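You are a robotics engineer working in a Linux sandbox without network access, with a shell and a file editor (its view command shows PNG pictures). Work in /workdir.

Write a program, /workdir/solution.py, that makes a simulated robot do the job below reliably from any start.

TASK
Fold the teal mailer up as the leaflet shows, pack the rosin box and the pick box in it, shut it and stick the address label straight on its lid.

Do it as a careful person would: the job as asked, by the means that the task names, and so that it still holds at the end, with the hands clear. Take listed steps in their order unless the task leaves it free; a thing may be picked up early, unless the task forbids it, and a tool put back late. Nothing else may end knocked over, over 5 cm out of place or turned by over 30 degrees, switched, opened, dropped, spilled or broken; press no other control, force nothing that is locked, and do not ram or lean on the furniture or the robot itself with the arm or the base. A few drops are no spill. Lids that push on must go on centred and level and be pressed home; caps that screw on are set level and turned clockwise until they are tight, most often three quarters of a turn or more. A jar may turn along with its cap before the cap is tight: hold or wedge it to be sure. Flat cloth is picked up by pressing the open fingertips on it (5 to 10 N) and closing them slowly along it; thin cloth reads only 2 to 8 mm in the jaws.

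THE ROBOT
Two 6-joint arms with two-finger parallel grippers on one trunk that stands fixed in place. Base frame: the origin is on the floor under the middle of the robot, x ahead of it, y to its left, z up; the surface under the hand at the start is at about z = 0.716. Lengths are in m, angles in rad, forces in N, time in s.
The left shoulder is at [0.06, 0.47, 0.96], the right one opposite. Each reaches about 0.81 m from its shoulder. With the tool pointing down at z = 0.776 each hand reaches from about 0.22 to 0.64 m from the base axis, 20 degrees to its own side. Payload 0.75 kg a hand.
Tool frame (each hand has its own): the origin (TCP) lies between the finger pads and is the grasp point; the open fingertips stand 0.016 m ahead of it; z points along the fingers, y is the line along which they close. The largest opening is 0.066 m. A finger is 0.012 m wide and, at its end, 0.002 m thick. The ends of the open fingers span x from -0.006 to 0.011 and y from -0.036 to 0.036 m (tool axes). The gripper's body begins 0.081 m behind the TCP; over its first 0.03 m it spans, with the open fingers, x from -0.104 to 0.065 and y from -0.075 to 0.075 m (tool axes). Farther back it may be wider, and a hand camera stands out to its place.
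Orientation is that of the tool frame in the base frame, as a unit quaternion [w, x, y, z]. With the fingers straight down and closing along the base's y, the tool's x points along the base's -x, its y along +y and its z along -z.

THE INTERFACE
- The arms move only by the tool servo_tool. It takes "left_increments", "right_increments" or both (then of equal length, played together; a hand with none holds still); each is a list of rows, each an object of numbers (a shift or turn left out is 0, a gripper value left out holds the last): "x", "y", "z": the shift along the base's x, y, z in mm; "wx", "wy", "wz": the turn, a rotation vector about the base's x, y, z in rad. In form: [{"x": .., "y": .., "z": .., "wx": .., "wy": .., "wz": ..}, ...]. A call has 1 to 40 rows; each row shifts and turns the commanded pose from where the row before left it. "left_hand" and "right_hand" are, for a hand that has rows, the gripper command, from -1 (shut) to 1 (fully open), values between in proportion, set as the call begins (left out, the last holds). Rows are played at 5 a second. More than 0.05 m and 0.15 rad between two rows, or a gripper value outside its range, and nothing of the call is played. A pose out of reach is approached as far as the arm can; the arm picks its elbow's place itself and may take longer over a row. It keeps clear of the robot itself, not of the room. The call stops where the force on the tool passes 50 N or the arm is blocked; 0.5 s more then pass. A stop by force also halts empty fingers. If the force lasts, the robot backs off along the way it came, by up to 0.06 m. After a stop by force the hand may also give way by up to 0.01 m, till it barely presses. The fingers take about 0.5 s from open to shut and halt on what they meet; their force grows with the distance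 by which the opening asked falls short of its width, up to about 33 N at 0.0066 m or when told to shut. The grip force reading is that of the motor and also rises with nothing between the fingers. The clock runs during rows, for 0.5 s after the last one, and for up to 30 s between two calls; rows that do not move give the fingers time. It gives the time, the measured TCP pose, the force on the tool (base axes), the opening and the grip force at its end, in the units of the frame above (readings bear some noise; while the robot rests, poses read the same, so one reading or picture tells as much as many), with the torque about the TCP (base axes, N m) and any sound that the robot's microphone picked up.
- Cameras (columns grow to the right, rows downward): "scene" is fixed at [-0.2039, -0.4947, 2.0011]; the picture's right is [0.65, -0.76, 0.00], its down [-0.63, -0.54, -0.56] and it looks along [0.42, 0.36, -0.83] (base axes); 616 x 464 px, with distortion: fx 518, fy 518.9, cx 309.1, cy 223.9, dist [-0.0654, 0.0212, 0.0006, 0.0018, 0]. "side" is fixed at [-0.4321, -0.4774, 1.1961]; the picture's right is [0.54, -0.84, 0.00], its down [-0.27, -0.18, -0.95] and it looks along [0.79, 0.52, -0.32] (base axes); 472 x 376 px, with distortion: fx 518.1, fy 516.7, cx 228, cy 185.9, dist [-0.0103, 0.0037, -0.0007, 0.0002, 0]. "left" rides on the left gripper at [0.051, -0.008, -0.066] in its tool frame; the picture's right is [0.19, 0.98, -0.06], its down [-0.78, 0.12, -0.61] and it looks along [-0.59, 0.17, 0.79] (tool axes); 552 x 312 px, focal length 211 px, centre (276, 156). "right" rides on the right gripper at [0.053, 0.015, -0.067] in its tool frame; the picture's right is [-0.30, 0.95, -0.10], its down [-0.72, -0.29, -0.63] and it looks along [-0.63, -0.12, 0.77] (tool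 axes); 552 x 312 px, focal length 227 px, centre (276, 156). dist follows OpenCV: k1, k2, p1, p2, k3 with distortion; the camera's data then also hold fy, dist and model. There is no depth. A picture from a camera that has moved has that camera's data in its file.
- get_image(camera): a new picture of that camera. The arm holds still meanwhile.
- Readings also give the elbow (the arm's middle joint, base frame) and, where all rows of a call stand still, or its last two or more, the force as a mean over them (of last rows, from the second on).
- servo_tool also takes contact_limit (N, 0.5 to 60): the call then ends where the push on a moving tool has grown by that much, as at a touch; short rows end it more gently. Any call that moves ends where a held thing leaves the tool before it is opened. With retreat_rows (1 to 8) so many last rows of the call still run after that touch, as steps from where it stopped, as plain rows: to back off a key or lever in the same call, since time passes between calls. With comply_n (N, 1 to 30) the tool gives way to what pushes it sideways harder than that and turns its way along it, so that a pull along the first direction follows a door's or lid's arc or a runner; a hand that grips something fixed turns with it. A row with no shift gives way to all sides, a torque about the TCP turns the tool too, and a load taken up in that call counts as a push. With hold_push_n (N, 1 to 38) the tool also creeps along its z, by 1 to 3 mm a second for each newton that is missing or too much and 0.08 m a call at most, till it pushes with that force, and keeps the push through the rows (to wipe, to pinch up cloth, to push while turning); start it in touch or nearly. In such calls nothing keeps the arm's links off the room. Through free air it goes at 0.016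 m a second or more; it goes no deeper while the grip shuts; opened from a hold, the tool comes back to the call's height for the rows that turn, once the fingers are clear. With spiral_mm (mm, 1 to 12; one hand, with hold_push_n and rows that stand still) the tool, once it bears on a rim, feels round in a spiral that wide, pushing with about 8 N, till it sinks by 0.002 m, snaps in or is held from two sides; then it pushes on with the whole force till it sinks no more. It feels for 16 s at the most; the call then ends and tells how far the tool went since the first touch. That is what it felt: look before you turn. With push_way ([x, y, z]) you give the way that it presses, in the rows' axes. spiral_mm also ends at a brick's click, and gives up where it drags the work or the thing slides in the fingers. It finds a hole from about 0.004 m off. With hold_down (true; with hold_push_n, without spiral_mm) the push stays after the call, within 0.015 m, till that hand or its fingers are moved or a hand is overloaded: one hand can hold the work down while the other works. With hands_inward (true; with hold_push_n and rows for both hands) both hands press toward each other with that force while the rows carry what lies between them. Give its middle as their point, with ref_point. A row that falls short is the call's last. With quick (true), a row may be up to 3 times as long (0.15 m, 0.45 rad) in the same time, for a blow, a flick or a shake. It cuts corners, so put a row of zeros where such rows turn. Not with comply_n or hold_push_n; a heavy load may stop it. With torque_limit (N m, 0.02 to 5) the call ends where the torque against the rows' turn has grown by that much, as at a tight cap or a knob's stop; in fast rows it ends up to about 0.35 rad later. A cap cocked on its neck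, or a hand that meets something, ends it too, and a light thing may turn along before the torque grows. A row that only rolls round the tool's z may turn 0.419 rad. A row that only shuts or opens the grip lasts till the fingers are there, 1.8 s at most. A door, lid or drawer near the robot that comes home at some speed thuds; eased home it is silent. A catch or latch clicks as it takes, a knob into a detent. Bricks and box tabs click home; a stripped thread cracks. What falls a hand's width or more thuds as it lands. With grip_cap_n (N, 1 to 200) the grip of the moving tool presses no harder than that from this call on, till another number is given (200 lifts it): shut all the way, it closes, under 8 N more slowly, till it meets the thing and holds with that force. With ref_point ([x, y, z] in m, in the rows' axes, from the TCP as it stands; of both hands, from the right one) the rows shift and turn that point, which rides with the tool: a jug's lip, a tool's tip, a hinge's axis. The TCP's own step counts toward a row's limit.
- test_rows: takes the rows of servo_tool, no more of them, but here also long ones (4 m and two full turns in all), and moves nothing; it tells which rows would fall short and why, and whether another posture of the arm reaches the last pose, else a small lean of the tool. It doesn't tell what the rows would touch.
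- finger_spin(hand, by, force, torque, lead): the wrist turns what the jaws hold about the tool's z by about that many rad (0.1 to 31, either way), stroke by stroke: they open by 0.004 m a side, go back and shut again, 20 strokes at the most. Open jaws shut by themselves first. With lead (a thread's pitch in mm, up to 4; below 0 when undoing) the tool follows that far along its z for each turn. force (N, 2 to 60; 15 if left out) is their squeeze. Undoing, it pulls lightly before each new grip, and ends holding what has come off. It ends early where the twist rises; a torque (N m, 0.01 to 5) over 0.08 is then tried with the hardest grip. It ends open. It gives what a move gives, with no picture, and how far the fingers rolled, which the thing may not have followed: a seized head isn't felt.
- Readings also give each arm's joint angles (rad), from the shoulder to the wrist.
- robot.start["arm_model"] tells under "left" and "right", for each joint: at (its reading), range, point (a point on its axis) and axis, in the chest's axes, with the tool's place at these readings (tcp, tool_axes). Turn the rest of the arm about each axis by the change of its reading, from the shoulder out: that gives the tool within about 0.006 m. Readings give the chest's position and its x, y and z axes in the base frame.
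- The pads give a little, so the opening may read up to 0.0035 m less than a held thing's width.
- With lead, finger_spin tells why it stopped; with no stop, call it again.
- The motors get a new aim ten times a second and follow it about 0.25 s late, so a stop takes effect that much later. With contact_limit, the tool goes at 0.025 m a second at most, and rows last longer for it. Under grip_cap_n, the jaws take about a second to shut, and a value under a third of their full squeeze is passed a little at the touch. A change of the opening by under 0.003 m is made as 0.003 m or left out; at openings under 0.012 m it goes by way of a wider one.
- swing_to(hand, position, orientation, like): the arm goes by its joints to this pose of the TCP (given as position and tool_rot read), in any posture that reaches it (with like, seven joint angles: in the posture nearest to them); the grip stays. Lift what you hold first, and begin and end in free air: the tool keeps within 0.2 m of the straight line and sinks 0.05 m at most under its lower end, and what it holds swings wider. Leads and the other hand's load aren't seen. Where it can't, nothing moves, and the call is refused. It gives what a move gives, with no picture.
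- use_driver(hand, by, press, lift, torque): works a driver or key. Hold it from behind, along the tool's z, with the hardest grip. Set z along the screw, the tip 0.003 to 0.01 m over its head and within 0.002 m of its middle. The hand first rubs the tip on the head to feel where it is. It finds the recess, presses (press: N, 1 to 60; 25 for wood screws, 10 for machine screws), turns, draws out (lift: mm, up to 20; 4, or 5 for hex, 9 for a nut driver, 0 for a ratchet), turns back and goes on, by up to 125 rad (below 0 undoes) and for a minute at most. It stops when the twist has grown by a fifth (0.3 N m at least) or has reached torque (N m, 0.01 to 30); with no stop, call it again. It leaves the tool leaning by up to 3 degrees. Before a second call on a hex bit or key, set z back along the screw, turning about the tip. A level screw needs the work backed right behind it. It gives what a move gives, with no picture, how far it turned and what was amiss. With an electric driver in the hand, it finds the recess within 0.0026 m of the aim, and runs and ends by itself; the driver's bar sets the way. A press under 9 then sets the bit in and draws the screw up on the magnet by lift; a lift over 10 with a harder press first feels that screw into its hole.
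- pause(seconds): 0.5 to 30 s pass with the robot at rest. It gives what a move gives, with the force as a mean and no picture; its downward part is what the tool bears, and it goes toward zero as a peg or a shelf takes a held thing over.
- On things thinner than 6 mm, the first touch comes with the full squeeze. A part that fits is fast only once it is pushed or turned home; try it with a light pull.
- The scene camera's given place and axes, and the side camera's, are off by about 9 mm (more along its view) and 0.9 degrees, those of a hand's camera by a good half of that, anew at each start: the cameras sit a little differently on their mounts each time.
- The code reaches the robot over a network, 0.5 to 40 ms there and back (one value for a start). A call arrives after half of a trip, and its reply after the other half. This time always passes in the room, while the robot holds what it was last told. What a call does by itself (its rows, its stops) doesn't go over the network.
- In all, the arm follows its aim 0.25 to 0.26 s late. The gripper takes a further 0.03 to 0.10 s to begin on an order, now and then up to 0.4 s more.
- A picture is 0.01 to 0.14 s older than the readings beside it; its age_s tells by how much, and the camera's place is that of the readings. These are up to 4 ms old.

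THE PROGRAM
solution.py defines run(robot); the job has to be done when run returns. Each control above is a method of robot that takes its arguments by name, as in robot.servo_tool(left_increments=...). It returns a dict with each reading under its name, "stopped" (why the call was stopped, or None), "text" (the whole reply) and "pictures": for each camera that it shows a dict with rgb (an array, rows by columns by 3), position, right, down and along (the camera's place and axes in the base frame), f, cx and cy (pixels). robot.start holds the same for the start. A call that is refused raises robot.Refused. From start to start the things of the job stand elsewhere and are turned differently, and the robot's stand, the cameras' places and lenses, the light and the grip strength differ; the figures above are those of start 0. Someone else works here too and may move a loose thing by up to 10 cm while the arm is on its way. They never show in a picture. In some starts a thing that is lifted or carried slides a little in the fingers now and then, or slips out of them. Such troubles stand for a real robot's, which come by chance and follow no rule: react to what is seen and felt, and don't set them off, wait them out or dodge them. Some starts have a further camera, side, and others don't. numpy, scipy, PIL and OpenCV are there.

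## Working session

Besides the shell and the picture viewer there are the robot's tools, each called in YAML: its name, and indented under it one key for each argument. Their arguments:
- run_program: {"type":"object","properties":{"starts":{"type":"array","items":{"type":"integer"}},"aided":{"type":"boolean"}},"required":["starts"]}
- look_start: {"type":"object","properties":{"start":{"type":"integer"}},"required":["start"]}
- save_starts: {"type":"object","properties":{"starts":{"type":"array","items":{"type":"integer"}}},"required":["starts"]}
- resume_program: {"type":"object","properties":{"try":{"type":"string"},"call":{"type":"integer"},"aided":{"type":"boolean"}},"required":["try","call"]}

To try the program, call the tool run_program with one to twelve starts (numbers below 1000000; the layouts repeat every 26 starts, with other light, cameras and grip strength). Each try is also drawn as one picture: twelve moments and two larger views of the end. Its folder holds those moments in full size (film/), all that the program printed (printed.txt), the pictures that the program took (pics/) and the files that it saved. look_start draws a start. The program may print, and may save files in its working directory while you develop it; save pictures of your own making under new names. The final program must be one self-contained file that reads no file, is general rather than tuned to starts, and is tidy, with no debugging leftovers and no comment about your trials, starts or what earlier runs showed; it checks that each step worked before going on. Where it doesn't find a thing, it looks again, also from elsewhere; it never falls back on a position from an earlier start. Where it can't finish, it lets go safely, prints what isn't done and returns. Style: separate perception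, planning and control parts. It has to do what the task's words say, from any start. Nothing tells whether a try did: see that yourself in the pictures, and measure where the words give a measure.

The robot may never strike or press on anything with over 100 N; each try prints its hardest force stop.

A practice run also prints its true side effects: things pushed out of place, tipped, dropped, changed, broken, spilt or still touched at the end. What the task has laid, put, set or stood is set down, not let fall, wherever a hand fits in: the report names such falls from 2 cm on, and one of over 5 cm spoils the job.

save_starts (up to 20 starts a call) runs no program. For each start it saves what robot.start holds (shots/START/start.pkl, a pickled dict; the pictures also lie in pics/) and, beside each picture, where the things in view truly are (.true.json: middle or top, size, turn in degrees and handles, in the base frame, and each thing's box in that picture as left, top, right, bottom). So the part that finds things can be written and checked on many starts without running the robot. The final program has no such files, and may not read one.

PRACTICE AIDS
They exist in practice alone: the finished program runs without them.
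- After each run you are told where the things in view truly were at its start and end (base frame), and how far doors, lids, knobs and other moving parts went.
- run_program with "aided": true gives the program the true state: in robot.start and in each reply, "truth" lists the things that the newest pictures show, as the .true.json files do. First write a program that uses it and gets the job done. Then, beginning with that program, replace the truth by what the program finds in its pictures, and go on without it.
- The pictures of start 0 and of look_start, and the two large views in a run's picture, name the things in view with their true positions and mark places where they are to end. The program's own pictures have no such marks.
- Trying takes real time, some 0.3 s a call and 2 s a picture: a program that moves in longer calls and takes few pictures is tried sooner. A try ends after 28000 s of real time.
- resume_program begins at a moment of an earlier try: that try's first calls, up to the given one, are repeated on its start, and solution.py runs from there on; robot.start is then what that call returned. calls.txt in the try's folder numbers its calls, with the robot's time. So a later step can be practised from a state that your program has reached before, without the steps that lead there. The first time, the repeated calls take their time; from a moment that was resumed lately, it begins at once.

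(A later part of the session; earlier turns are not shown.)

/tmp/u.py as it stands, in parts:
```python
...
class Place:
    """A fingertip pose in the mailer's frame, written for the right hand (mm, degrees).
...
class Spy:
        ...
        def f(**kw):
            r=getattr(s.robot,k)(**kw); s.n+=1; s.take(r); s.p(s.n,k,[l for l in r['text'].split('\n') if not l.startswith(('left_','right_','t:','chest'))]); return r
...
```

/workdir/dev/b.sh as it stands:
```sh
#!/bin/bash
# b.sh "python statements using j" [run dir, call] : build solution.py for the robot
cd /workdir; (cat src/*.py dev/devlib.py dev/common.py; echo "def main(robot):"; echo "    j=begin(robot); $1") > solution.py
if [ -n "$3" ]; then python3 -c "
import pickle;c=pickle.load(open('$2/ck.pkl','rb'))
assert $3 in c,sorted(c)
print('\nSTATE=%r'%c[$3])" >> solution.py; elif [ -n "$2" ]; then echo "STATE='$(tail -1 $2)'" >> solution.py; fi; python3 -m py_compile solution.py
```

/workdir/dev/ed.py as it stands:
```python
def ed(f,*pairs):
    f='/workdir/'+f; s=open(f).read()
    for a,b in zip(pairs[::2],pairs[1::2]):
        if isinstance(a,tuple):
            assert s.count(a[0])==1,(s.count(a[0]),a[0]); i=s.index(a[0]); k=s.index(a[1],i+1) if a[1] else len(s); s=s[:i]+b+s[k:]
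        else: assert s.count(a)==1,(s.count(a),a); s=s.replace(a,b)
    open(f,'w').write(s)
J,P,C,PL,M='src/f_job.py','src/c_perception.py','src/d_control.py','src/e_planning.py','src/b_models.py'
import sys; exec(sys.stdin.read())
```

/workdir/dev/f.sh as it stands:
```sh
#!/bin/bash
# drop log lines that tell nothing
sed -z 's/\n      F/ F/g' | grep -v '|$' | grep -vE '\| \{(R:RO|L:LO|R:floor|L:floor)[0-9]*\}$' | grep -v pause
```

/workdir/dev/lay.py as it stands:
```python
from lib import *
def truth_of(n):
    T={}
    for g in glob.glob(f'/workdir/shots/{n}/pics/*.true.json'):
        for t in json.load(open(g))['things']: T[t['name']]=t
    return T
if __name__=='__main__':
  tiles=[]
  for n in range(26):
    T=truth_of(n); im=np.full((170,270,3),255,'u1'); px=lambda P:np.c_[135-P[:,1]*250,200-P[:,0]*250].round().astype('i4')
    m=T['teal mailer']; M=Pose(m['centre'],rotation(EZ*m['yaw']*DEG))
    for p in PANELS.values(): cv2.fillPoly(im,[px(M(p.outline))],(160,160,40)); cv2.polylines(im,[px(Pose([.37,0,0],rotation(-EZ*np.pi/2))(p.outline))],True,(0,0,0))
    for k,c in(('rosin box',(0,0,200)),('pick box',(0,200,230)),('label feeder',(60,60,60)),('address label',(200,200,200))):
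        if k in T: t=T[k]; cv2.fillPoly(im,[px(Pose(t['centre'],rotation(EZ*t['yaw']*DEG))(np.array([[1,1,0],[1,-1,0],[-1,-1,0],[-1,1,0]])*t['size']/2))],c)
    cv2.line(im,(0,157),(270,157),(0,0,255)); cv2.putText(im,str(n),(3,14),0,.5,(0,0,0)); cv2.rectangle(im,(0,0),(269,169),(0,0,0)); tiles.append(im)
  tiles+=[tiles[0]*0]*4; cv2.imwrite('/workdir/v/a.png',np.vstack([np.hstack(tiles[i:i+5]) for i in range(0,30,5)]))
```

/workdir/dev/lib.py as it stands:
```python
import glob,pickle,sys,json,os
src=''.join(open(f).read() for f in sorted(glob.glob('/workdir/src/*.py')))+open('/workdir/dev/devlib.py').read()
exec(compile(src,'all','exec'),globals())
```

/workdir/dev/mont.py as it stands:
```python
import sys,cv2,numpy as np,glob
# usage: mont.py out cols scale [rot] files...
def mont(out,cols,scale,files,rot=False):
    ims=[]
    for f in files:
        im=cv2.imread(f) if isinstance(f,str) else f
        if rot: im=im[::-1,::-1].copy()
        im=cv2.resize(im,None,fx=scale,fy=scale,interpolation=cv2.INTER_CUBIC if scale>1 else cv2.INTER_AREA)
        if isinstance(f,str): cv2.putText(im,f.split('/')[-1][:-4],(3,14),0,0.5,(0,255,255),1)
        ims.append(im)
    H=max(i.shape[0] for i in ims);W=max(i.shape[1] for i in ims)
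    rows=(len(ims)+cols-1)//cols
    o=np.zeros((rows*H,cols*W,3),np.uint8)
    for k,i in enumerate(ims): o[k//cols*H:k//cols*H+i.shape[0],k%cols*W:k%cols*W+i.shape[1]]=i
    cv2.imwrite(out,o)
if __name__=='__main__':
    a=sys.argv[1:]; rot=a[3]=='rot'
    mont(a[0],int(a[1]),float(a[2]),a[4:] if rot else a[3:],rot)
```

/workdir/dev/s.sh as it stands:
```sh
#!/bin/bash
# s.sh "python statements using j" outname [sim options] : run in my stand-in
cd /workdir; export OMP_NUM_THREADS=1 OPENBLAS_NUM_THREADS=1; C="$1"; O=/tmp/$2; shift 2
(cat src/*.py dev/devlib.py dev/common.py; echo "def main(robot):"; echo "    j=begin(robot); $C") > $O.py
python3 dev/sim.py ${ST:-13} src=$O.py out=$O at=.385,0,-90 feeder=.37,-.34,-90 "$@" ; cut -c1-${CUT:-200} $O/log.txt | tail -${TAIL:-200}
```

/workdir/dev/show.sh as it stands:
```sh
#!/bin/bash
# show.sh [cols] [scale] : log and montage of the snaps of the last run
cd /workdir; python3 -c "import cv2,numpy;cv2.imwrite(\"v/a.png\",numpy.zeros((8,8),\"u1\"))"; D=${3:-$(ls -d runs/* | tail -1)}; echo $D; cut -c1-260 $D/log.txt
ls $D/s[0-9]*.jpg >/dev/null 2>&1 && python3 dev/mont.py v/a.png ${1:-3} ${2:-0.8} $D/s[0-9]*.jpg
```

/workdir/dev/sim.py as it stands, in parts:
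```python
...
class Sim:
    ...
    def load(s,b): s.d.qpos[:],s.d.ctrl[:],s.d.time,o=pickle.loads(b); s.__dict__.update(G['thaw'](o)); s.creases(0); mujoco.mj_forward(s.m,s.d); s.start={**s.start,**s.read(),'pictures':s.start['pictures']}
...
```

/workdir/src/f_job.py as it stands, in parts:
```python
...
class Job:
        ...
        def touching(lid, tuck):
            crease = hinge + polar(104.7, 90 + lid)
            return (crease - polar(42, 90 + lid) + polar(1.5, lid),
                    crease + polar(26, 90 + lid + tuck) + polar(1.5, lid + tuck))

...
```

View /workdir/v/a.png

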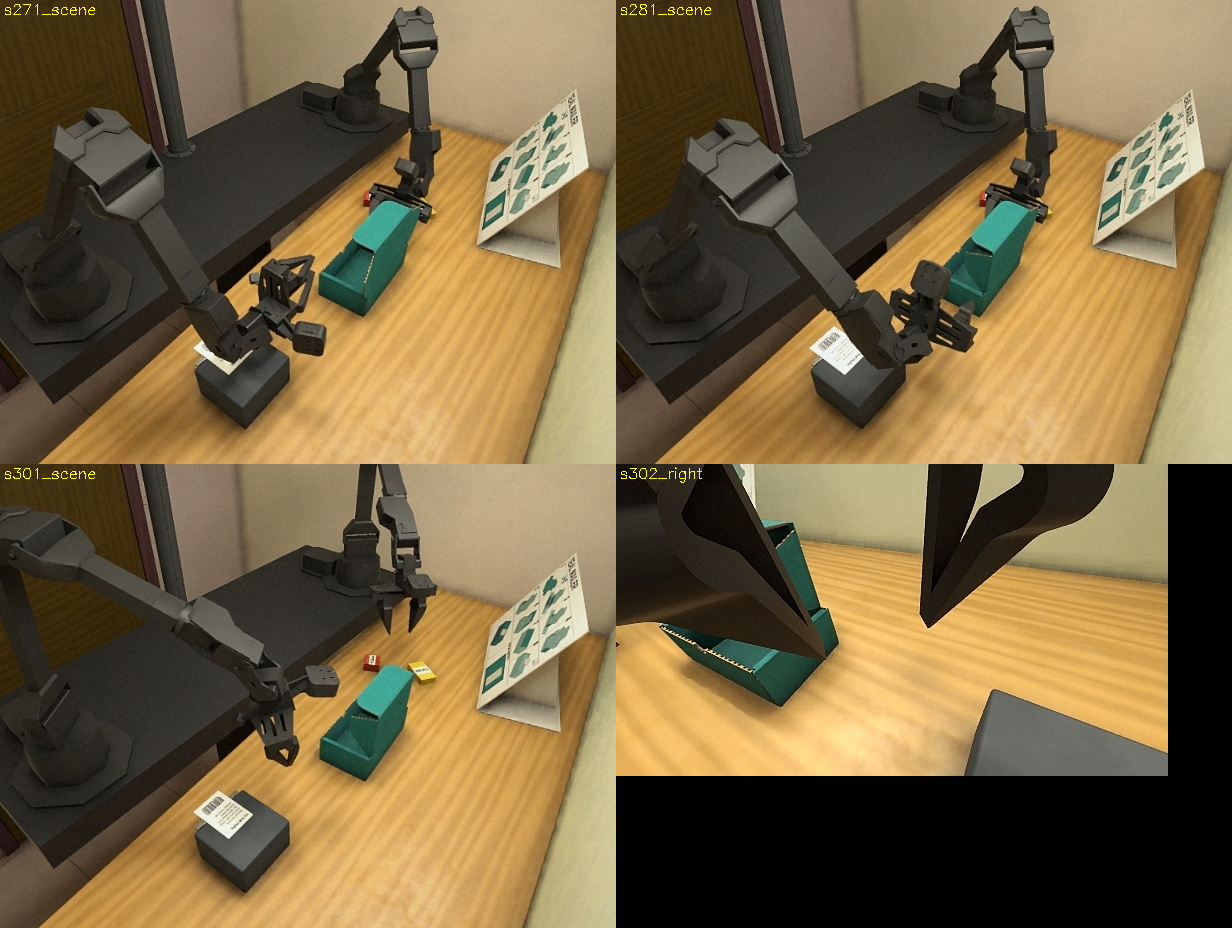

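```bash
cd /workdir && python3 dev/ed.py <<'E'
ed(J,"return Place(10, *on_tuck, out=30,","return Place(10, *on_tuck, out=np.interp(lid, (0, 45), (28, 10)),",
"return Place(10, *touching(lid, 0)[0], out=30,","return Place(10, *touching(lid, 0)[0], out=10,")
E
dev/s.sh "j.shut_lid('right')" u fold=front=89,back=89,lid=-1,tuck=86,LW=93,RW=93 at=.397,-.004,-85 | dev/f.sh
dev/b.sh "
    j.shut_lid('right');snap('scene','right')
    L=SPY.T['address label']; SPY.p(L); SPY.p(SPY.T['label feeder']); F=Pose(L['centre'],rotation(EZ*L['yaw']*DEG))
    for p in (Place(20,-20,90,out=10,twist=20),Place(60,-40,30,out=50)):
        j.arms.move({'right':j.arms.swing('right',F*p.pose('right'))},free=True,grip={'right':.066}); snap('right')
    for t in SPY.T.values(): SPY.p(t) if 'lid' in t['name'] and 'wing' not in t['name'] or 'inside' in t['name'] else 0
    SPY.p(list(SPY.T))" runs/052_start9 302
```

```text
sim 27s real 2s calls 15 END front=86 back=91 lid=78 tuck=98 LFE=90 LBE=90 LO=90 LT=90 LI=90 LW=93 RFE=90 RBE=90 RO=90 RT=90 RI=90 RW=93 M394,-8,727/-88
1 L -230,-40,151 w66.0 R 230,-40,151 w66.0 | front=89 back=89 lid=-1 tuck=86 LFE=90 LBE=90 LO=90 LT=90 LI=90 LW=93 RFE=90 RBE=90 RO=90 RT=90 RI=90 RW=93 M397,-4,727/-85
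5 R 8,-13,111 e-2,-2,-2 | back=91 lid=47 tuck=95 M401,-3,727/-87 {R:lid3 R:tuck3}
6 R 9,-16,105 e-1,-5,-4 w42.2 | lid=54 tuck=101 M403,-4,727/-87 {R:lid9 R:tuck4}
7 R 9,-16,101 e-1,-6,-4 w36.7 | lid=56 tuck=116 M402,-4,727/-87 {R:lid5 R:tuck6}
8 R 9,-26,71 e-1,-4,-5 | lid=78 tuck=111 M403,-4,727/-87 {R:lid5 R:tuck5}
9 R 10,-28,75 e0,-1,-3 w44.0 | front=86 lid=76 tuck=99 M402,-5,727/-87 {R:lid5 R:tuck2}
10 R 11,-31,80 w54.0 | front=84 lid=75 tuck=98 M398,-6,727/-87 {R:lid3}
11 R 11,-36,63 e1,-1,-3 | front=86 lid=92 tuck=90 M396,-7,727/-88 {R:lid6}
12 R 11,-36,62 e1,-1,-3 | {R:lid12}
13 R 11,-36,62 e1,-2,-3 F3,-3,18 | tuck=89 {R:lid17}
14 R 11,-36,62 e1,-2,-4 F2,-3,24 | {R:lid24}
15 R 10,-34,136 | lid=78 tuck=98 M394,-8,727/-88 {R:lid24}
```

resume_program:
  try: "052_start9"
  call: 302
  aided: true

```text
start 9: the program ran to its end; ended at 702 s after 23 calls; force stops 0; side effects: none; picture: runs/053_start9/film.png
truly, at the start (base frame, m): teal mailer middle [0.273, -0.071, 0.731], turned -81.0 degrees; rosin box middle [0.26, 0.251, 0.741], turned -62.0 degrees; teal mailer inside top [0.277, -0.071, 0.733], turned -81.0 degrees; pick box middle [0.383, 0.3, 0.739], turned 56.0 degrees; address label middle [0.334, -0.361, 0.805], turned -89.0 degrees; teal mailer left inner wall middle [0.242, 0.12, 0.731], turned to 0.0 degrees (shut 90.0, open 0.0); teal mailer left back ear middle [0.338, 0.054, 0.731], turned to 0.0 degrees (shut 90.0, open 0.0); teal mailer left wall top middle [0.248, 0.086, 0.731], turned to 0.0 degrees (shut 90.0, open 0.0); teal mailer left outer wall middle [0.253, 0.052, 0.731], turned to -0.0 degrees (shut 90.0, open 0.0); teal mailer left lid wing middle [0.424, 0.059, 0.731], turned to 0.0 degrees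 (shut 90.0, open 0.0); teal mailer right outer wall middle [0.292, -0.195, 0.731], turned to -0.0 degrees (shut 90.0, open 0.0); teal mailer right back ear middle [0.374, -0.17, 0.731], turned to 0.0 degrees (shut 90.0, open 0.0); teal mailer right wall top middle [0.298, -0.229, 0.731], turned to 0.0 degrees (shut 90.0, open 0.0); teal mailer right inner wall middle [0.303, -0.263, 0.731], turned to 0.0 degrees (shut 90.0, open 0.0); teal mailer right front ear middle [0.208, -0.197, 0.731], turned to -0.0 degrees (shut 90.0, open 0.0); teal mailer back wall middle [0.357, -0.058, 0.731], turned to -0.0 degrees (shut 90.0, open 0.0)
truly, at the end (base frame, m): teal mailer middle [0.388, -0.007, 0.731], turned -86.0 degrees; rosin box middle [0.26, 0.251, 0.741], turned -62.0 degrees; teal mailer inside top [0.392, -0.007, 0.733], turned -86.0 degrees; pick box middle [0.383, 0.3, 0.739], turned 56.0 degrees; address label middle [0.334, -0.361, 0.805], turned -89.0 degrees; label feeder middle [0.374, -0.36, 0.767], turned -89.0 degrees; teal mailer left wall top middle [0.381, 0.083, 0.794], turned to 94.2 degrees (shut 90.0, open 0.0); teal mailer left outer wall middle [0.381, 0.086, 0.763], turned to 89.6 degrees (shut 90.0, open 0.0); teal mailer left lid wing middle [0.383, 0.074, 0.769], turned to 91.7 degrees (shut 90.0, open 0.0); teal mailer left inner wall middle [0.381, 0.079, 0.763], turned to 85.1 degrees (shut 90.0, open 0.0); teal mailer lid middle [0.388, -0.007, 0.792], turned to 91.0 degrees (shut 90.0, open 0.0); teal mailer tuck flap middle [0.337, -0.011, 0.762], turned to 90.1 degrees (shut 90.0, open 0.0); teal mailer front wall middle [0.334, -0.011, 0.762], turned to 89.2 degrees (shut 90.0, open 0.0); teal mailer back wall middle [0.441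, -0.003, 0.763], turned to 91.2 degrees (shut 90.0, open 0.0); teal mailer right wall top middle [0.394, -0.097, 0.794], turned to 93.2 degrees (shut 90.0, open 0.0); teal mailer right lid wing middle [0.395, -0.088, 0.769], turned to 92.0 degrees (shut 90.0, open 0.0)
truly, parts that move: teal mailer left inner wall turns from 90 (shut) to 0 (open) degrees: 0 at the start, 0 to 85.8 on the way, 85.1 at the end; teal mailer left back ear turns from 90 (shut) to 0 (open) degrees: 0 at the start, 0 to 0 on the way, 0 at the end; teal mailer left wall top turns from 90 (shut) to 0 (open) degrees: 0 at the start, 0 to 95.2 on the way, 94.2 at the end; teal mailer left outer wall turns from 90 (shut) to 0 (open) degrees: -0 at the start, -0 to 90.5 on the way, 89.6 at the end; teal mailer left lid wing turns from 90 (shut) to 0 (open) degrees: 0 at the start, -0.9 to 165.4 on the way, 91.7 at the end; teal mailer right outer wall turns from 90 (shut) to 0 (open) degrees: -0 at the start, -0 to 90.4 on the way, 89.6 at the end; teal mailer right back ear turns from 90 (shut) to 0 (open) degrees: 0 at the start, 0 to 0 on the way, 0 at the end; teal mailer right wall top turns from 90 (shut) to 0 (open) degrees: 0 at the start, 0 to 94.4 on the way, 93.2 at the end
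```

```bash
cd /workdir && dev/show.sh 2 1.3 | dev/f.sh
```

```text
runs/053_start9
   true front=90 back=90 lid=-1 tuck=86 LFE=90 LBE=90 LO=90 LT=94 LI=85 LW=92 RFE=90 RBE=90 RO=90 RT=93 RI=86 RW=92 M397,-4,731/-85
304 see right 20 0.43 est [398.4  -2.5 730.6] -85.0 dtip [ 2.2  0.3 -0.3] front=90 back=89 tuck=86 LFE=90 LBE=90 LO=90 LT=94 LI=85 LW=92 RFE=90 RBE=90 RO=90 RT=93 RI=86 RW=92
305 R 130,15,206 w48.1 | front=90 back=90 lid=-1 tuck=86 LFE=90? LBE=90? LO=90 LT=94 LI=85 LW=92 RFE=90? RBE=90? RO=90 RT=93 RI=86? RW=92 M397,-4,731/-85
309 R 11,-9,116 e1,1,3 | back=91 lid=40 tuck=103
310 R 10,-12,110 w43.2 | lid=43 tuck=118 M395,-4,731/-85
311 R 10,-12,107 e0,-2,3 w35.1 | lid=44 tuck=133 M391,-4,731/-86
312 R 10,-24,81 e0,-2,6 | lid=67 M393,-4,731/-86
313 R 10,-27,81 e0,0,3 w44.8 | lid=68 tuck=120 M391,-4,731/-86
314 R 10,-31,82 w54.3 | lid=71 tuck=103 M390,-4,731/-86
315 R 11,-35,65 | front=89 lid=91 tuck=90 M388,-6,731/-86
319 R 9,-34,138 e-1,1,2 w54.0 | M388,-7,731/-86
321 snap scene right | front=89 back=91 lid=91 tuck=90 LFE=90? LBE=90? LO=90 LT=94 LI=85 LW=92 RFE=90? RBE=90? RO=90 RT=93 RI=86? RW=92 M388,-7,731/-86
{'name': 'address label', 'centre': [0.334, -0.361, 0.805], 'size': [0.06, 0.085, 0.0], 'yaw': -89.0, 'tilt': 0, 'foot_top_z': [0.804, 0.805]}
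{'name': 'label feeder', 'centre': [0.374, -0.36, 0.767], 'size': [0.12, 0.118, 0.075], 'yaw': -89.0, 'tilt': 0, 'foot_top_z': [0.73, 0.805]}
323 snap right | front=89 back=91 lid=91 tuck=90 LFE=90? LBE=90? LO=90 LT=94 LI=85 LW=92 RFE=90? RBE=90? RO=90 RT=93 RI=86? RW=92? M388,-7,731/-86
325 snap right | front=89 back=91 lid=91 tuck=90 LFE=90? LBE=90? LO=90 LT=94 LI=85 LW=92 RFE=90? RBE=90? RO=90? RT=93 RI=86? RW=92 M388,-7,731/-86
{'name': 'teal mailer inside', 'top': [0.392, -0.007, 0.733], 'size': [0.142, 0.081], 'yaw': -86.0}
{'name': 'teal mailer lid', 'centre': [0.388, -0.007, 0.792], 'moves': 'turns', 'axis': [0.07, -1.0, 0.0], 'pivot': [0.44, -0.003, 0.794], 'now': 91.0, 'shut_open': [90.0, 0.0]}
['teal mailer', 'rosin box', 'teal mailer inside', 'pick box', 'address label', 'teal mailer left inner wall', 'teal mailer left back ear', 'teal mailer left wall top', 'teal mailer left outer wall', 'teal mailer left lid wing', 'teal mailer right outer wall',
```

View /workdir/v/a.png

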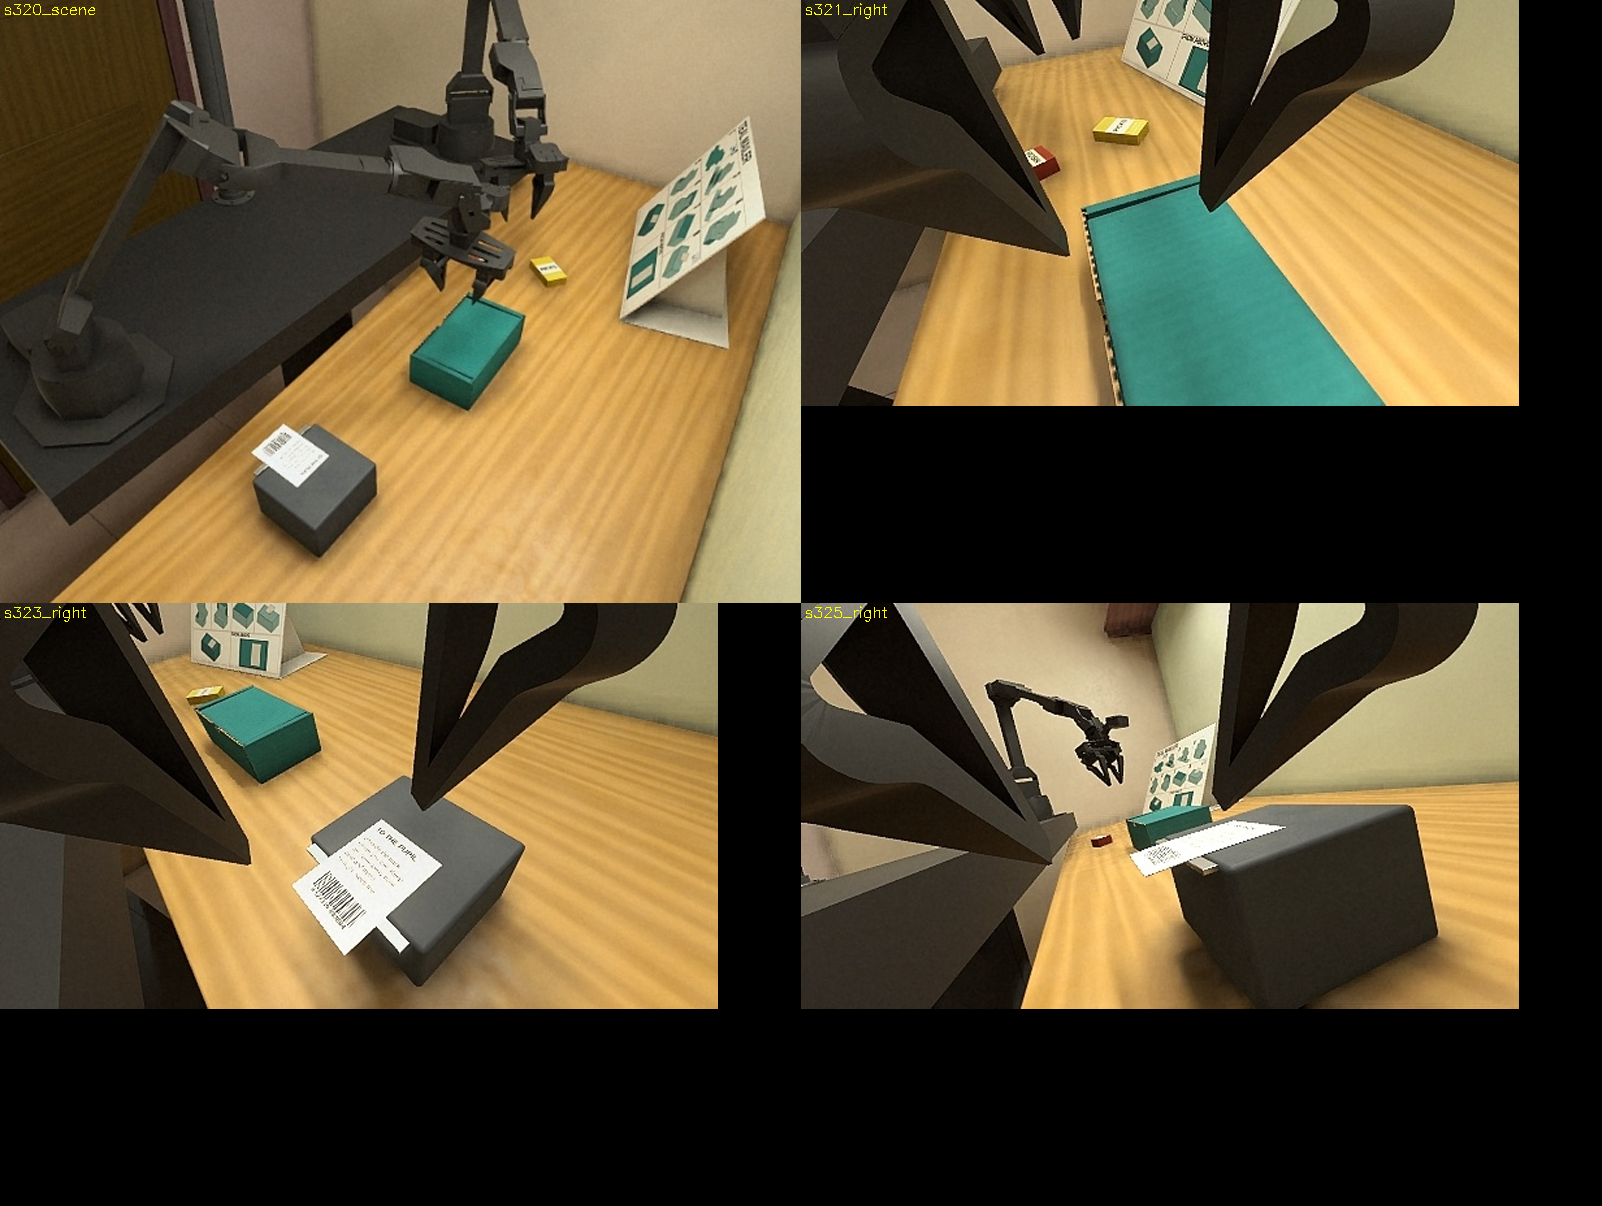

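```bash
cd /workdir; ls runs/003_start0/pics runs/004_start0/pics | head -60; python3 - <<'E'
import json,glob
for n in (0,9):
    for g in sorted(glob.glob(f'/workdir/shots/{n}/pics/*.true.json')):
        for t in json.load(open(g))['things']:
            if 'mailer' not in t['name']: print(n,g[-22:],t)
E
```

```text
runs/003_start0/pics:
000_left.json
000_left.png
000_right.json
000_right.png
000_scene.json
000_scene.png
000_side.json
000_side.png
002_left.json
002_left.png
004_left.json
004_left.png
006_left.json
006_left.png
007_scene.json
007_scene.png
010_right.json
010_right.png
013_right.json
013_right.png
015_right.json
015_right.png
016_scene.json
016_scene.png
017_side.json
017_side.png
019_right.json
019_right.png

runs/004_start0/pics:
000_left.json
000_left.png
000_right.json
000_right.png
000_scene.json
000_scene.png
000_side.json
000_side.png
002_left.json
002_left.png
004_left.json
004_left.png
005_scene.json
005_scene.png
007_left.json
007_left.png
009_left.json
009_left.png
011_left.json
011_left.png
014_left.json
014_left.png
015_scene.json
015_scene.png
0 ics/000_left.true.json {'name': 'rosin box', 'centre': [0.394, 0.195, 0.727], 'size': [0.039, 0.039, 0.021], 'yaw': -141.0, 'tilt': 0, 'foot_top_z': [0.716, 0.738], 'box': [310, 68, 341, 102]}
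0 ics/000_left.true.json {'name': 'pick box', 'centre': [0.488, 0.203, 0.726], 'size': [0.047, 0.078, 0.02], 'yaw': -116.0, 'tilt': 0, 'foot_top_z': [0.716, 0.736], 'box': [292, 108, 336, 152]}
0 ics/000_left.true.json {'name': 'address label', 'centre': [0.288, -0.418, 0.791], 'size': [0.06, 0.085, 0.0], 'yaw': -102.0, 'tilt': 0, 'foot_top_z': [0.791, 0.792]}
0 cs/000_right.true.json {'name': 'rosin box', 'centre': [0.394, 0.195, 0.727], 'size': [0.039, 0.039, 0.021], 'yaw': -141.0, 'tilt': 0, 'foot_top_z': [0.716, 0.738]}
0 cs/000_right.true.json {'name': 'pick box', 'centre': [0.488, 0.203, 0.726], 'size': [0.047, 0.078, 0.02], 'yaw': -116.0, 'tilt': 0, 'foot_top_z': [0.716, 0.736], 'box': [509, 0, 552, 32]}
0 cs/000_right.true.json {'name': 'address label', 'centre': [0.288, -0.418, 0.791], 'size': [0.06, 0.085, 0.0], 'yaw': -102.0, 'tilt': 0, 'foot_top_z': [0.791, 0.792], 'box': [0, 30, 40, 84]}
0 cs/000_scene.true.json {'name': 'rosin box', 'centre': [0.394, 0.195, 0.727], 'size': [0.039, 0.039, 0.021], 'yaw': -141.0, 'tilt': 0, 'foot_top_z': [0.716, 0.738], 'box': [271, 200, 285, 215]}
0 cs/000_scene.true.json {'name': 'pick box', 'centre': [0.488, 0.203, 0.726], 'size': [0.047, 0.078, 0.02], 'yaw': -116.0, 'tilt': 0, 'foot_top_z': [0.716, 0.736], 'box': [282, 179, 311, 200]}
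0 cs/000_scene.true.json {'name': 'address label', 'centre': [0.288, -0.418, 0.791], 'size': [0.06, 0.085, 0.0], 'yaw': -102.0, 'tilt': 0, 'foot_top_z': [0.791, 0.792], 'box': [426, 336, 454, 375]}
0 ics/000_side.true.json {'name': 'rosin box', 'centre': [0.394, 0.195, 0.727], 'size': [0.039, 0.039, 0.021], 'yaw': -141.0, 'tilt': 0, 'foot_top_z': [0.716, 0.738], 'box': [176, 226, 195, 241]}
0 ics/000_side.true.json {'name': 'pick box', 'centre': [0.488, 0.203, 0.726], 'size': [0.047, 0.078, 0.02], 'yaw': -116.0, 'tilt': 0, 'foot_top_z': [0.716, 0.736], 'box': [188, 210, 226, 230]}
0 ics/000_side.true.json {'name': 'address label', 'centre': [0.288, -0.418, 0.791], 'size': [0.06, 0.085, 0.0], 'yaw': -102.0, 'tilt': 0, 'foot_top_z': [0.791, 0.792]}
9 ics/000_left.true.json {'name': 'rosin box', 'centre': [0.26, 0.251, 0.741], 'size': [0.042, 0.042, 0.024], 'yaw': -62.0, 'tilt': 0, 'foot_top_z': [0.73, 0.753], 'box': [344, 16, 382, 60]}
9 ics/000_left.true.json {'name': 'pick box', 'centre': [0.383, 0.3, 0.739], 'size': [0.044, 0.073, 0.019], 'yaw': 56.0, 'tilt': 0, 'foot_top_z': [0.73, 0.748], 'box': [331, 101, 385, 149]}
9 ics/000_left.true.json {'name': 'address label', 'centre': [0.334, -0.361, 0.805], 'size': [0.06, 0.085, 0.0], 'yaw': -89.0, 'tilt': 0, 'foot_top_z': [0.804, 0.805]}
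9 cs/000_right.true.json {'name': 'rosin box', 'centre': [0.26, 0.251, 0.741], 'size': [0.042, 0.042, 0.024], 'yaw': -62.0, 'tilt': 0, 'foot_top_z': [0.73, 0.753]}
9 cs/000_right.true.json {'name': 'pick box', 'centre': [0.383, 0.3, 0.739], 'size': [0.044, 0.073, 0.019], 'yaw': 56.0, 'tilt': 0, 'foot_top_z': [0.73, 0.748], 'box': [542, 0, 552, 10]}
9 cs/000_right.true.json {'name': 'address label', 'centre': [0.334, -0.361, 0.805], 'size': [0.06, 0.085, 0.0], 'yaw': -89.0, 'tilt': 0, 'foot_top_z': [0.804, 0.805], 'box': [134, 99, 198, 156]}
9 cs/000_scene.true.json {'name': 'rosin box', 'centre': [0.26, 0.251, 0.741], 'size': [0.042, 0.042, 0.024], 'yaw': -62.0, 'tilt': 0, 'foot_top_z': [0.73, 0.753], 'box': [363, 190, 381, 208]}
9 cs/000_scene.true.json {'name': 'pick box', 'centre': [0.383, 0.3, 0.739], 'size': [0.044, 0.073, 0.019], 'yaw': 56.0, 'tilt': 0, 'foot_top_z': [0.73, 0.748], 'box': [407, 197, 437, 222]}
9 cs/000_scene.true.json {'name': 'address label', 'centre': [0.334, -0.361, 0.805], 'size': [0.06, 0.085, 0.0], 'yaw': -89.0, 'tilt': 0, 'foot_top_z': [0.804, 0.805], 'box': [193, 327, 253, 375]}
9 ics/000_side.true.json {'name': 'rosin box', 'centre': [0.26, 0.251, 0.741], 'size': [0.042, 0.042, 0.024], 'yaw': -62.0, 'tilt': 0, 'foot_top_z': [0.73, 0.753], 'box': [149, 181, 165, 198]}
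9 ics/000_side.true.json {'name': 'pick box', 'centre': [0.383, 0.3, 0.739], 'size': [0.044, 0.073, 0.019], 'yaw': 56.0, 'tilt': 0, 'foot_top_z': [0.73, 0.748], 'box': [144, 140, 171, 164]}
9 ics/000_side.true.json {'name': 'address label', 'centre': [0.334, -0.361, 0.805], 'size': [0.06, 0.085, 0.0], 'yaw': -89.0, 'tilt': 0, 'foot_top_z': [0.804, 0.805], 'box': [346, 204, 372, 237]}
```

```bash
cd /workdir && python3 - <<'E'
import cv2,numpy as np
a=cv2.imread('runs/003_start0/pics/006_left.png')[::-1,::-1]
b=cv2.imread('runs/003_start0/pics/004_left.png')[::-1,::-1]
cv2.imwrite('v/a.png',np.vstack([cv2.resize(i,None,fx=2.2,fy=2.2,interpolation=cv2.INTER_CUBIC) for i in (a,b)]))
E
```

```text
(no output)
```

View /workdir/v/a.png

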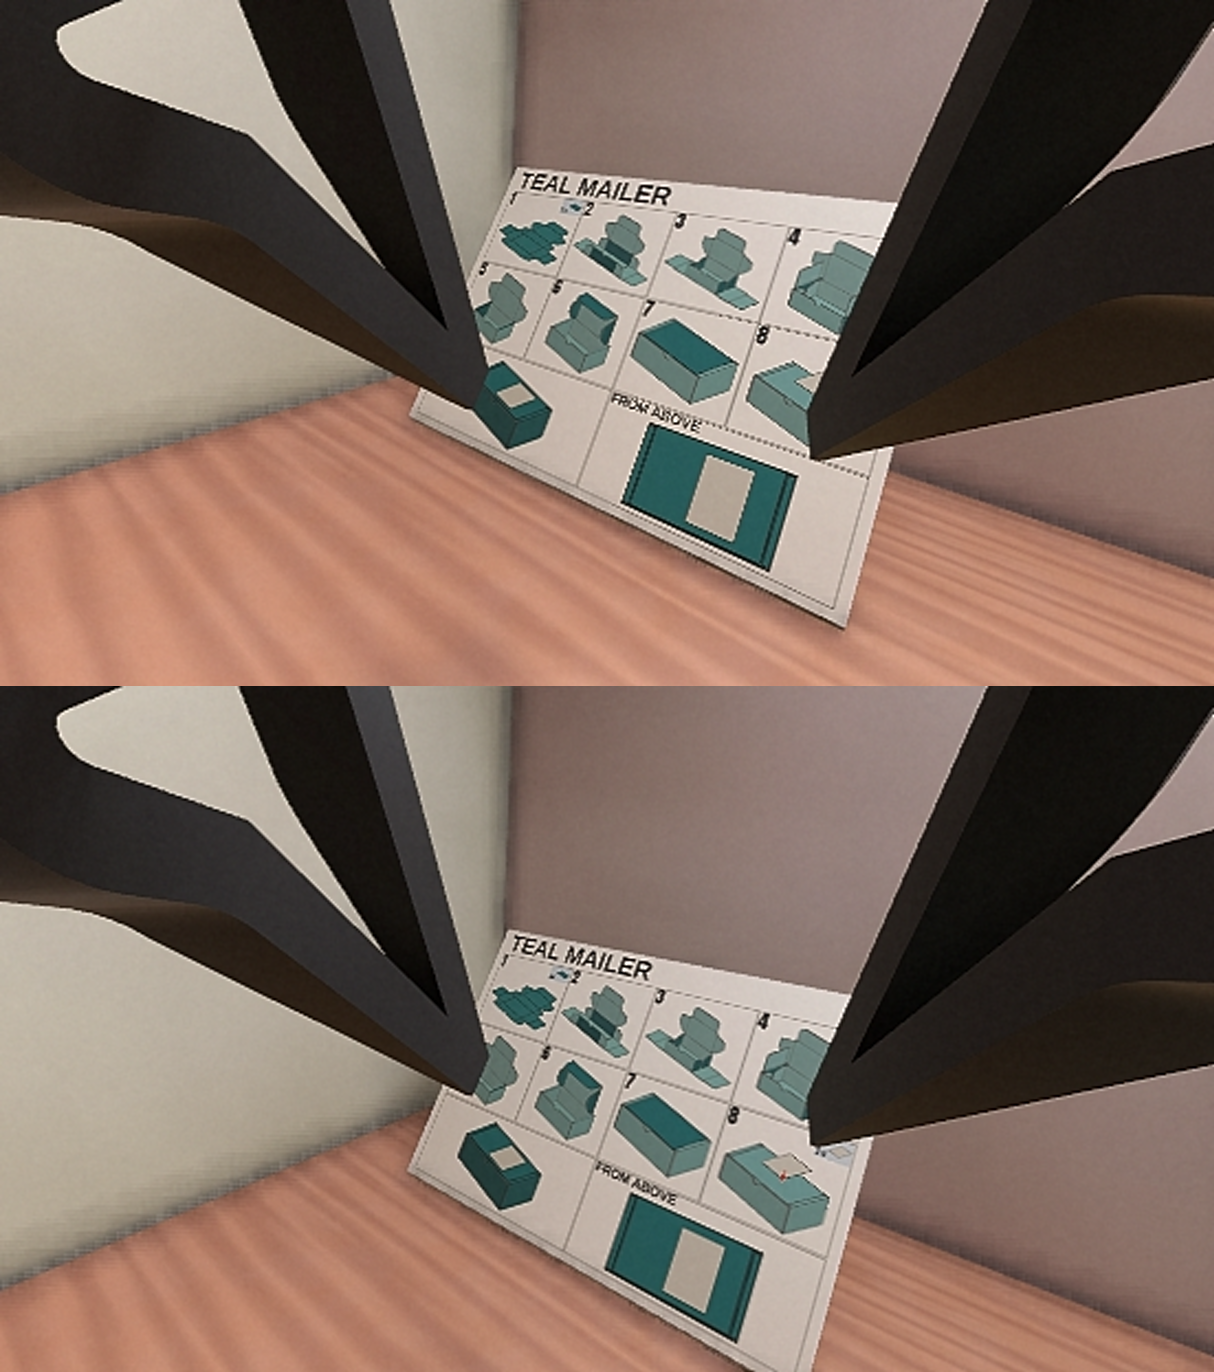

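```bash
cd /workdir && python3 - <<'E'
import cv2,numpy as np,glob
H=cv2.getPerspectiveTransform(np.float32([(651,423),(798,477),(769,571),(622,501)]),np.float32([(-94.7,55.5),(94.7,55.5),(94.7,-55.5),(-94.7,-55.5)]))
P=cv2.perspectiveTransform(np.float32([[(708,454),(757,472),(735,545),(685,522)]]),H)[0];print(P.round(1),P.mean(0))
E
cat dev/lay2.py; ls shots/*/pics/*side.png | wc -l; python3 dev/mont.py v/a.png 5 0.62 $(for n in 1 2 3 4 5 6 7 8 10 11 12 13 14 15 16; do ls shots/$n/pics/000_scene.png; done)
```

```text
[[ -9.8  43.4]
 [ 51.2  44. ]
 [ 53.  -45.3]
 [ -9.3 -45.6]] [21.282932  -0.8731346]
from lay import *
tiles=[]
for n in range(26):
    st=pickle.load(open(f'/workdir/shots/{n}/start.pkl','rb')); T=truth_of(n); z=T['teal mailer']['foot_top_z'][0]
    xs,ys=np.arange(.8,.36,-.003),np.arange(.7,-.1,-.003); g=np.stack([*np.meshgrid(xs,ys,indexing='ij'),np.full((len(xs),len(ys)),z)],-1)
    v=View('scene',st['pictures']['scene']); u=v.project(g).astype('f4'); im=cv2.remap(v.rgb,u[...,0],u[...,1],1)[...,::-1].astype('u1').copy()
    for x in(.5,.6,.7): cv2.line(im,(0,int((.8-x)/.003)),(300,int((.8-x)/.003)),(0,0,255))
    for y in(.2,.4): cv2.line(im,(int((.7-y)/.003),0),(int((.7-y)/.003),200),(255,0,0))
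    cv2.putText(im,str(n),(3,14),0,.5,(0,255,0)); tiles.append(im)
tiles+=[tiles[0]*0]*4; cv2.imwrite('/workdir/v/a.png',np.vstack([np.hstack(tiles[i:i+5]) for i in range(0,30,5)]))
print({k for n in range(26) for k in truth_of(n) if 'teal' not in k})
32
```

View /workdir/v/a.png

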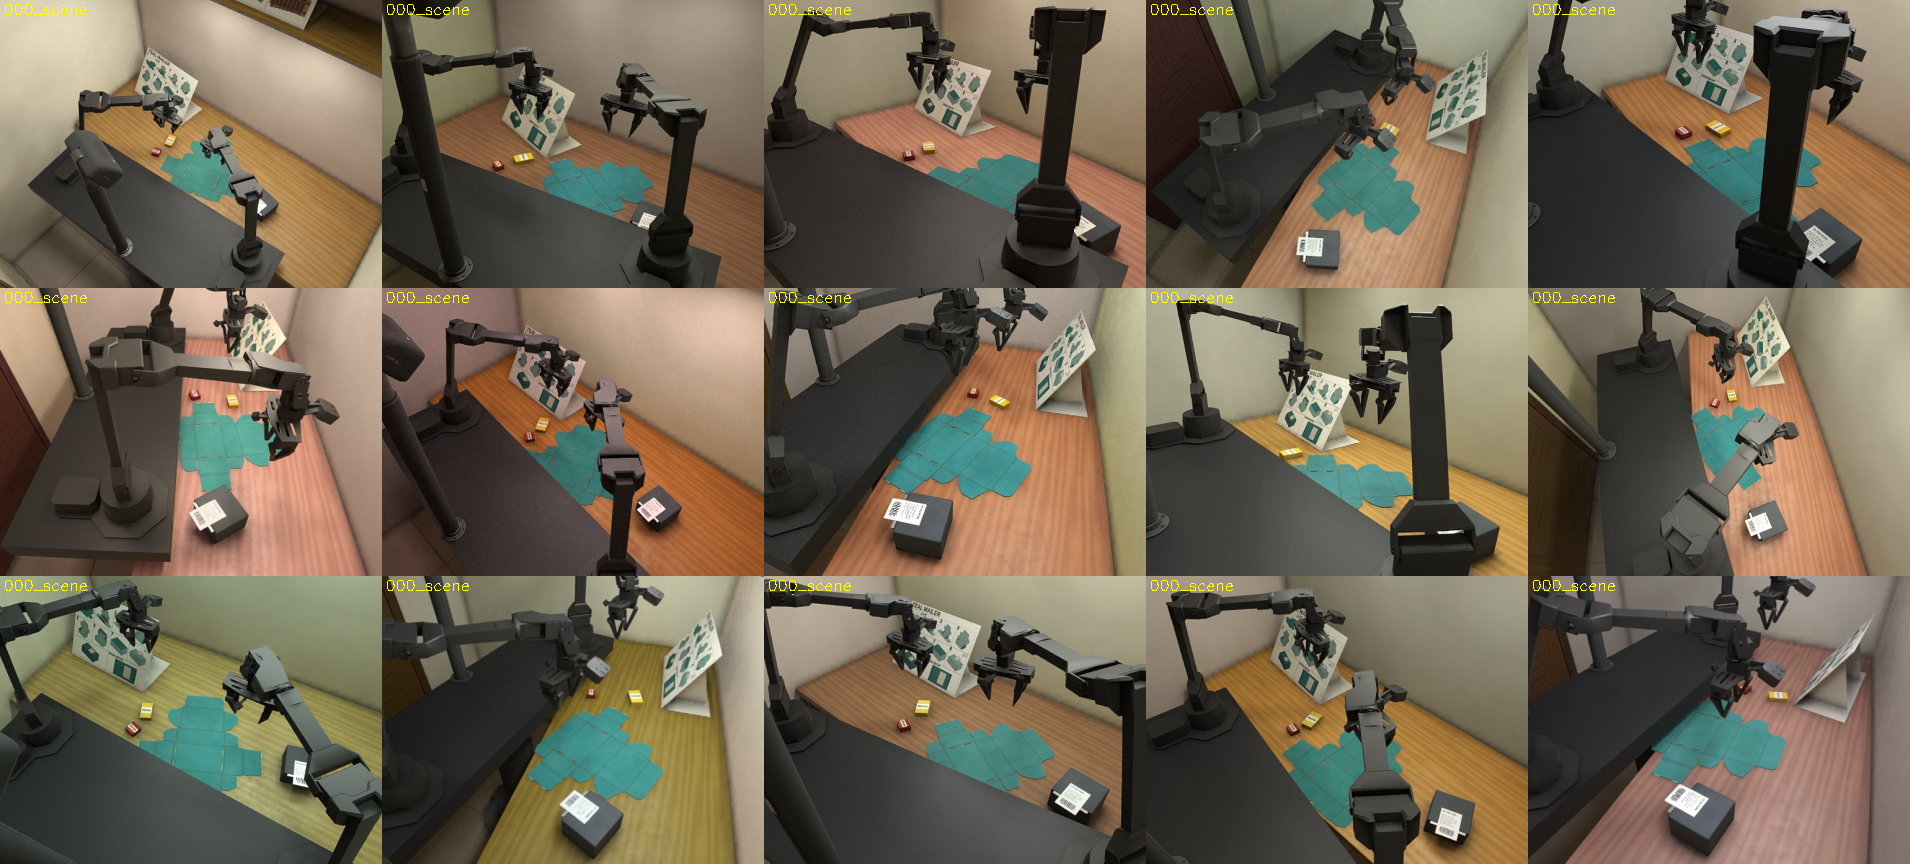

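```bash
cd /workdir && python3 - <<'E'
import cv2,numpy as np
T=[]
for n,(x,y) in {2:(534-382,139),3:(956-764,120),5:(1713-1528,95),10:(1319-1146,433-288),12:(125,674-576),15:(1304-1146,682-576),8:(1045-764,387-288)}.items():
    im=cv2.imread(f'shots/{n}/pics/000_scene.png'); x,y=int(x/.62),int(y/.62); T.append(cv2.resize(im[y-30:y+30,x-30:x+30],None,fx=4,fy=4,interpolation=cv2.INTER_CUBIC))
cv2.imwrite('v/a.png',np.hstack(T))
E
cat dev/lay.py | head -20; cd dev; python3 - <<'E'
from lay import truth_of
for n in range(26):
    T=truth_of(n); f=lambda k:('%4.0f %4.0f %4.0f'%(T[k]['centre'][0]*1e3,T[k]['centre'][1]*1e3,T[k]['yaw']) if k in T else '-'*14)
    print('%2d'%n,'| M',f('teal mailer'),'| L',f('address label'),'| R',f('rosin box'),'| P',f('pick box'),'| z',T['teal mailer']['foot_top_z'][0])
E
```

```text
from lib import *
def truth_of(n):
    T={}
    for g in glob.glob(f'/workdir/shots/{n}/pics/*.true.json'):
        for t in json.load(open(g))['things']: T[t['name']]=t
    return T
if __name__=='__main__':
  tiles=[]
  for n in range(26):
    T=truth_of(n); im=np.full((170,270,3),255,'u1'); px=lambda P:np.c_[135-P[:,1]*250,200-P[:,0]*250].round().astype('i4')
    m=T['teal mailer']; M=Pose(m['centre'],rotation(EZ*m['yaw']*DEG))
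    for p in PANELS.values(): cv2.fillPoly(im,[px(M(p.outline))],(160,160,40)); cv2.polylines(im,[px(Pose([.37,0,0],rotation(-EZ*np.pi/2))(p.outline))],True,(0,0,0))
    for k,c in(('rosin box',(0,0,200)),('pick box',(0,200,230)),('label feeder',(60,60,60)),('address label',(200,200,200))):
        if k in T: t=T[k]; cv2.fillPoly(im,[px(Pose(t['centre'],rotation(EZ*t['yaw']*DEG))(np.array([[1,1,0],[1,-1,0],[-1,-1,0],[-1,1,0]])*t['size']/2))],c)
    cv2.line(im,(0,157),(270,157),(0,0,255)); cv2.putText(im,str(n),(3,14),0,.5,(0,0,0)); cv2.rectangle(im,(0,0),(269,169),(0,0,0)); tiles.append(im)
  tiles+=[tiles[0]*0]*4; cv2.imwrite('/workdir/v/a.png',np.vstack([np.hstack(tiles[i:i+5]) for i in range(0,30,5)]))
 0 | M  327  -73 -140 | L  288 -418 -102 | R  394  195 -141 | P  488  203 -116 | z 0.716
 1 | M  352  -49  -79 | L  325 -386 -107 | R  333  241  -75 | P  440  221  -79 | z 0.723
 2 | M  346  -91 -128 | L  234 -382  -88 | R  319  278 -120 | P  414  218 -131 | z 0.729
 3 | M  329 -173  -88 | L  272 -466 -111 | R  344  181 -124 | P  439  170  140 | z 0.723
 4 | M  334  -63 -101 | L  354 -413  -59 | R  232  219  -75 | P  330  224   91 | z 0.721
 5 | M  323 -123  -99 | L  248 -436  -95 | R  356  168  -96 | P  460  108 -180 | z 0.713
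 6 | M  290 -133  -85 | L  273 -479  -59 | R  231  133  -71 | P  398   95 -173 | z 0.718
 7 | M  283   -7  -63 | L  373 -358  -94 | R  273  249 -117 | P  363  273  -54 | z 0.721
 8 | M  265  -49 -104 | L  306 -379  -82 | R  261  267  -84 | P  373  245 -114 | z 0.719
 9 | M  273  -71  -81 | L  334 -361  -89 | R  260  251  -62 | P  383  300   56 | z 0.73
10 | M  298   86 -125 | L  336 -336 -102 | R  242  283  -93 | P  332  329 -100 | z 0.723
11 | M  294  -59  -71 | L  317 -439  -86 | R  319  177 -129 | P  415  198  173 | z 0.723
12 | M  293   -4  -66 | L  381 -346  -74 | R  268  266 -104 | P  361  269  -63 | z 0.714
13 | M  331   14 -101 | L  462 -254 -101 | R  228  272  -67 | P  398  339   32 | z 0.726
14 | M  314  -22 -128 | L  277 -346 -104 | R  353  271 -127 | P  474  270  116 | z 0.716
15 | M  317   53  -80 | L  465 -295  -60 | R  318  337  -92 | P  402  335  -68 | z 0.719
16 | M  231  -13  -82 | L  385 -311  -92 | R  252  287 -102 | P  386  302  -65 | z 0.718
17 | M  377  -29  -56 | L  337 -305 -101 | R  295  254  -51 | P  448  273 -120 | z 0.729
18 | M  282   36 -102 | L  269 -323  -83 | R  249  340  -72 | P  372  293  106 | z 0.711
19 | M  309  104  -87 | L  271 -239 -125 | R  378  304  -77 | P  477  300  -99 | z 0.721
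20 | M  281   -3  -93 | L  252 -345  -70 | R  225  305  -90 | P  394  264  140 | z 0.713
21 | M  341  -23 -113 | L  353 -300 -114 | R  285  331  -63 | P  403  319  114 | z 0.722
22 | M  292   -9  -71 | L  350 -343  -78 | R  306  281 -111 | P  425  253  -73 | z 0.712
23 | M  343    6 -114 | L  234 -259 -119 | R  415  316 -117 | P  513  281   27 | z 0.725
24 | M  315  -35 -116 | L  341 -385  -74 | R  330  259  -90 | P  422  280    9 | z 0.727
25 | M  351  -16  -36 | L  436 -295  -82 | R  267  299  -73 | P  340  330  111 | z 0.715
```

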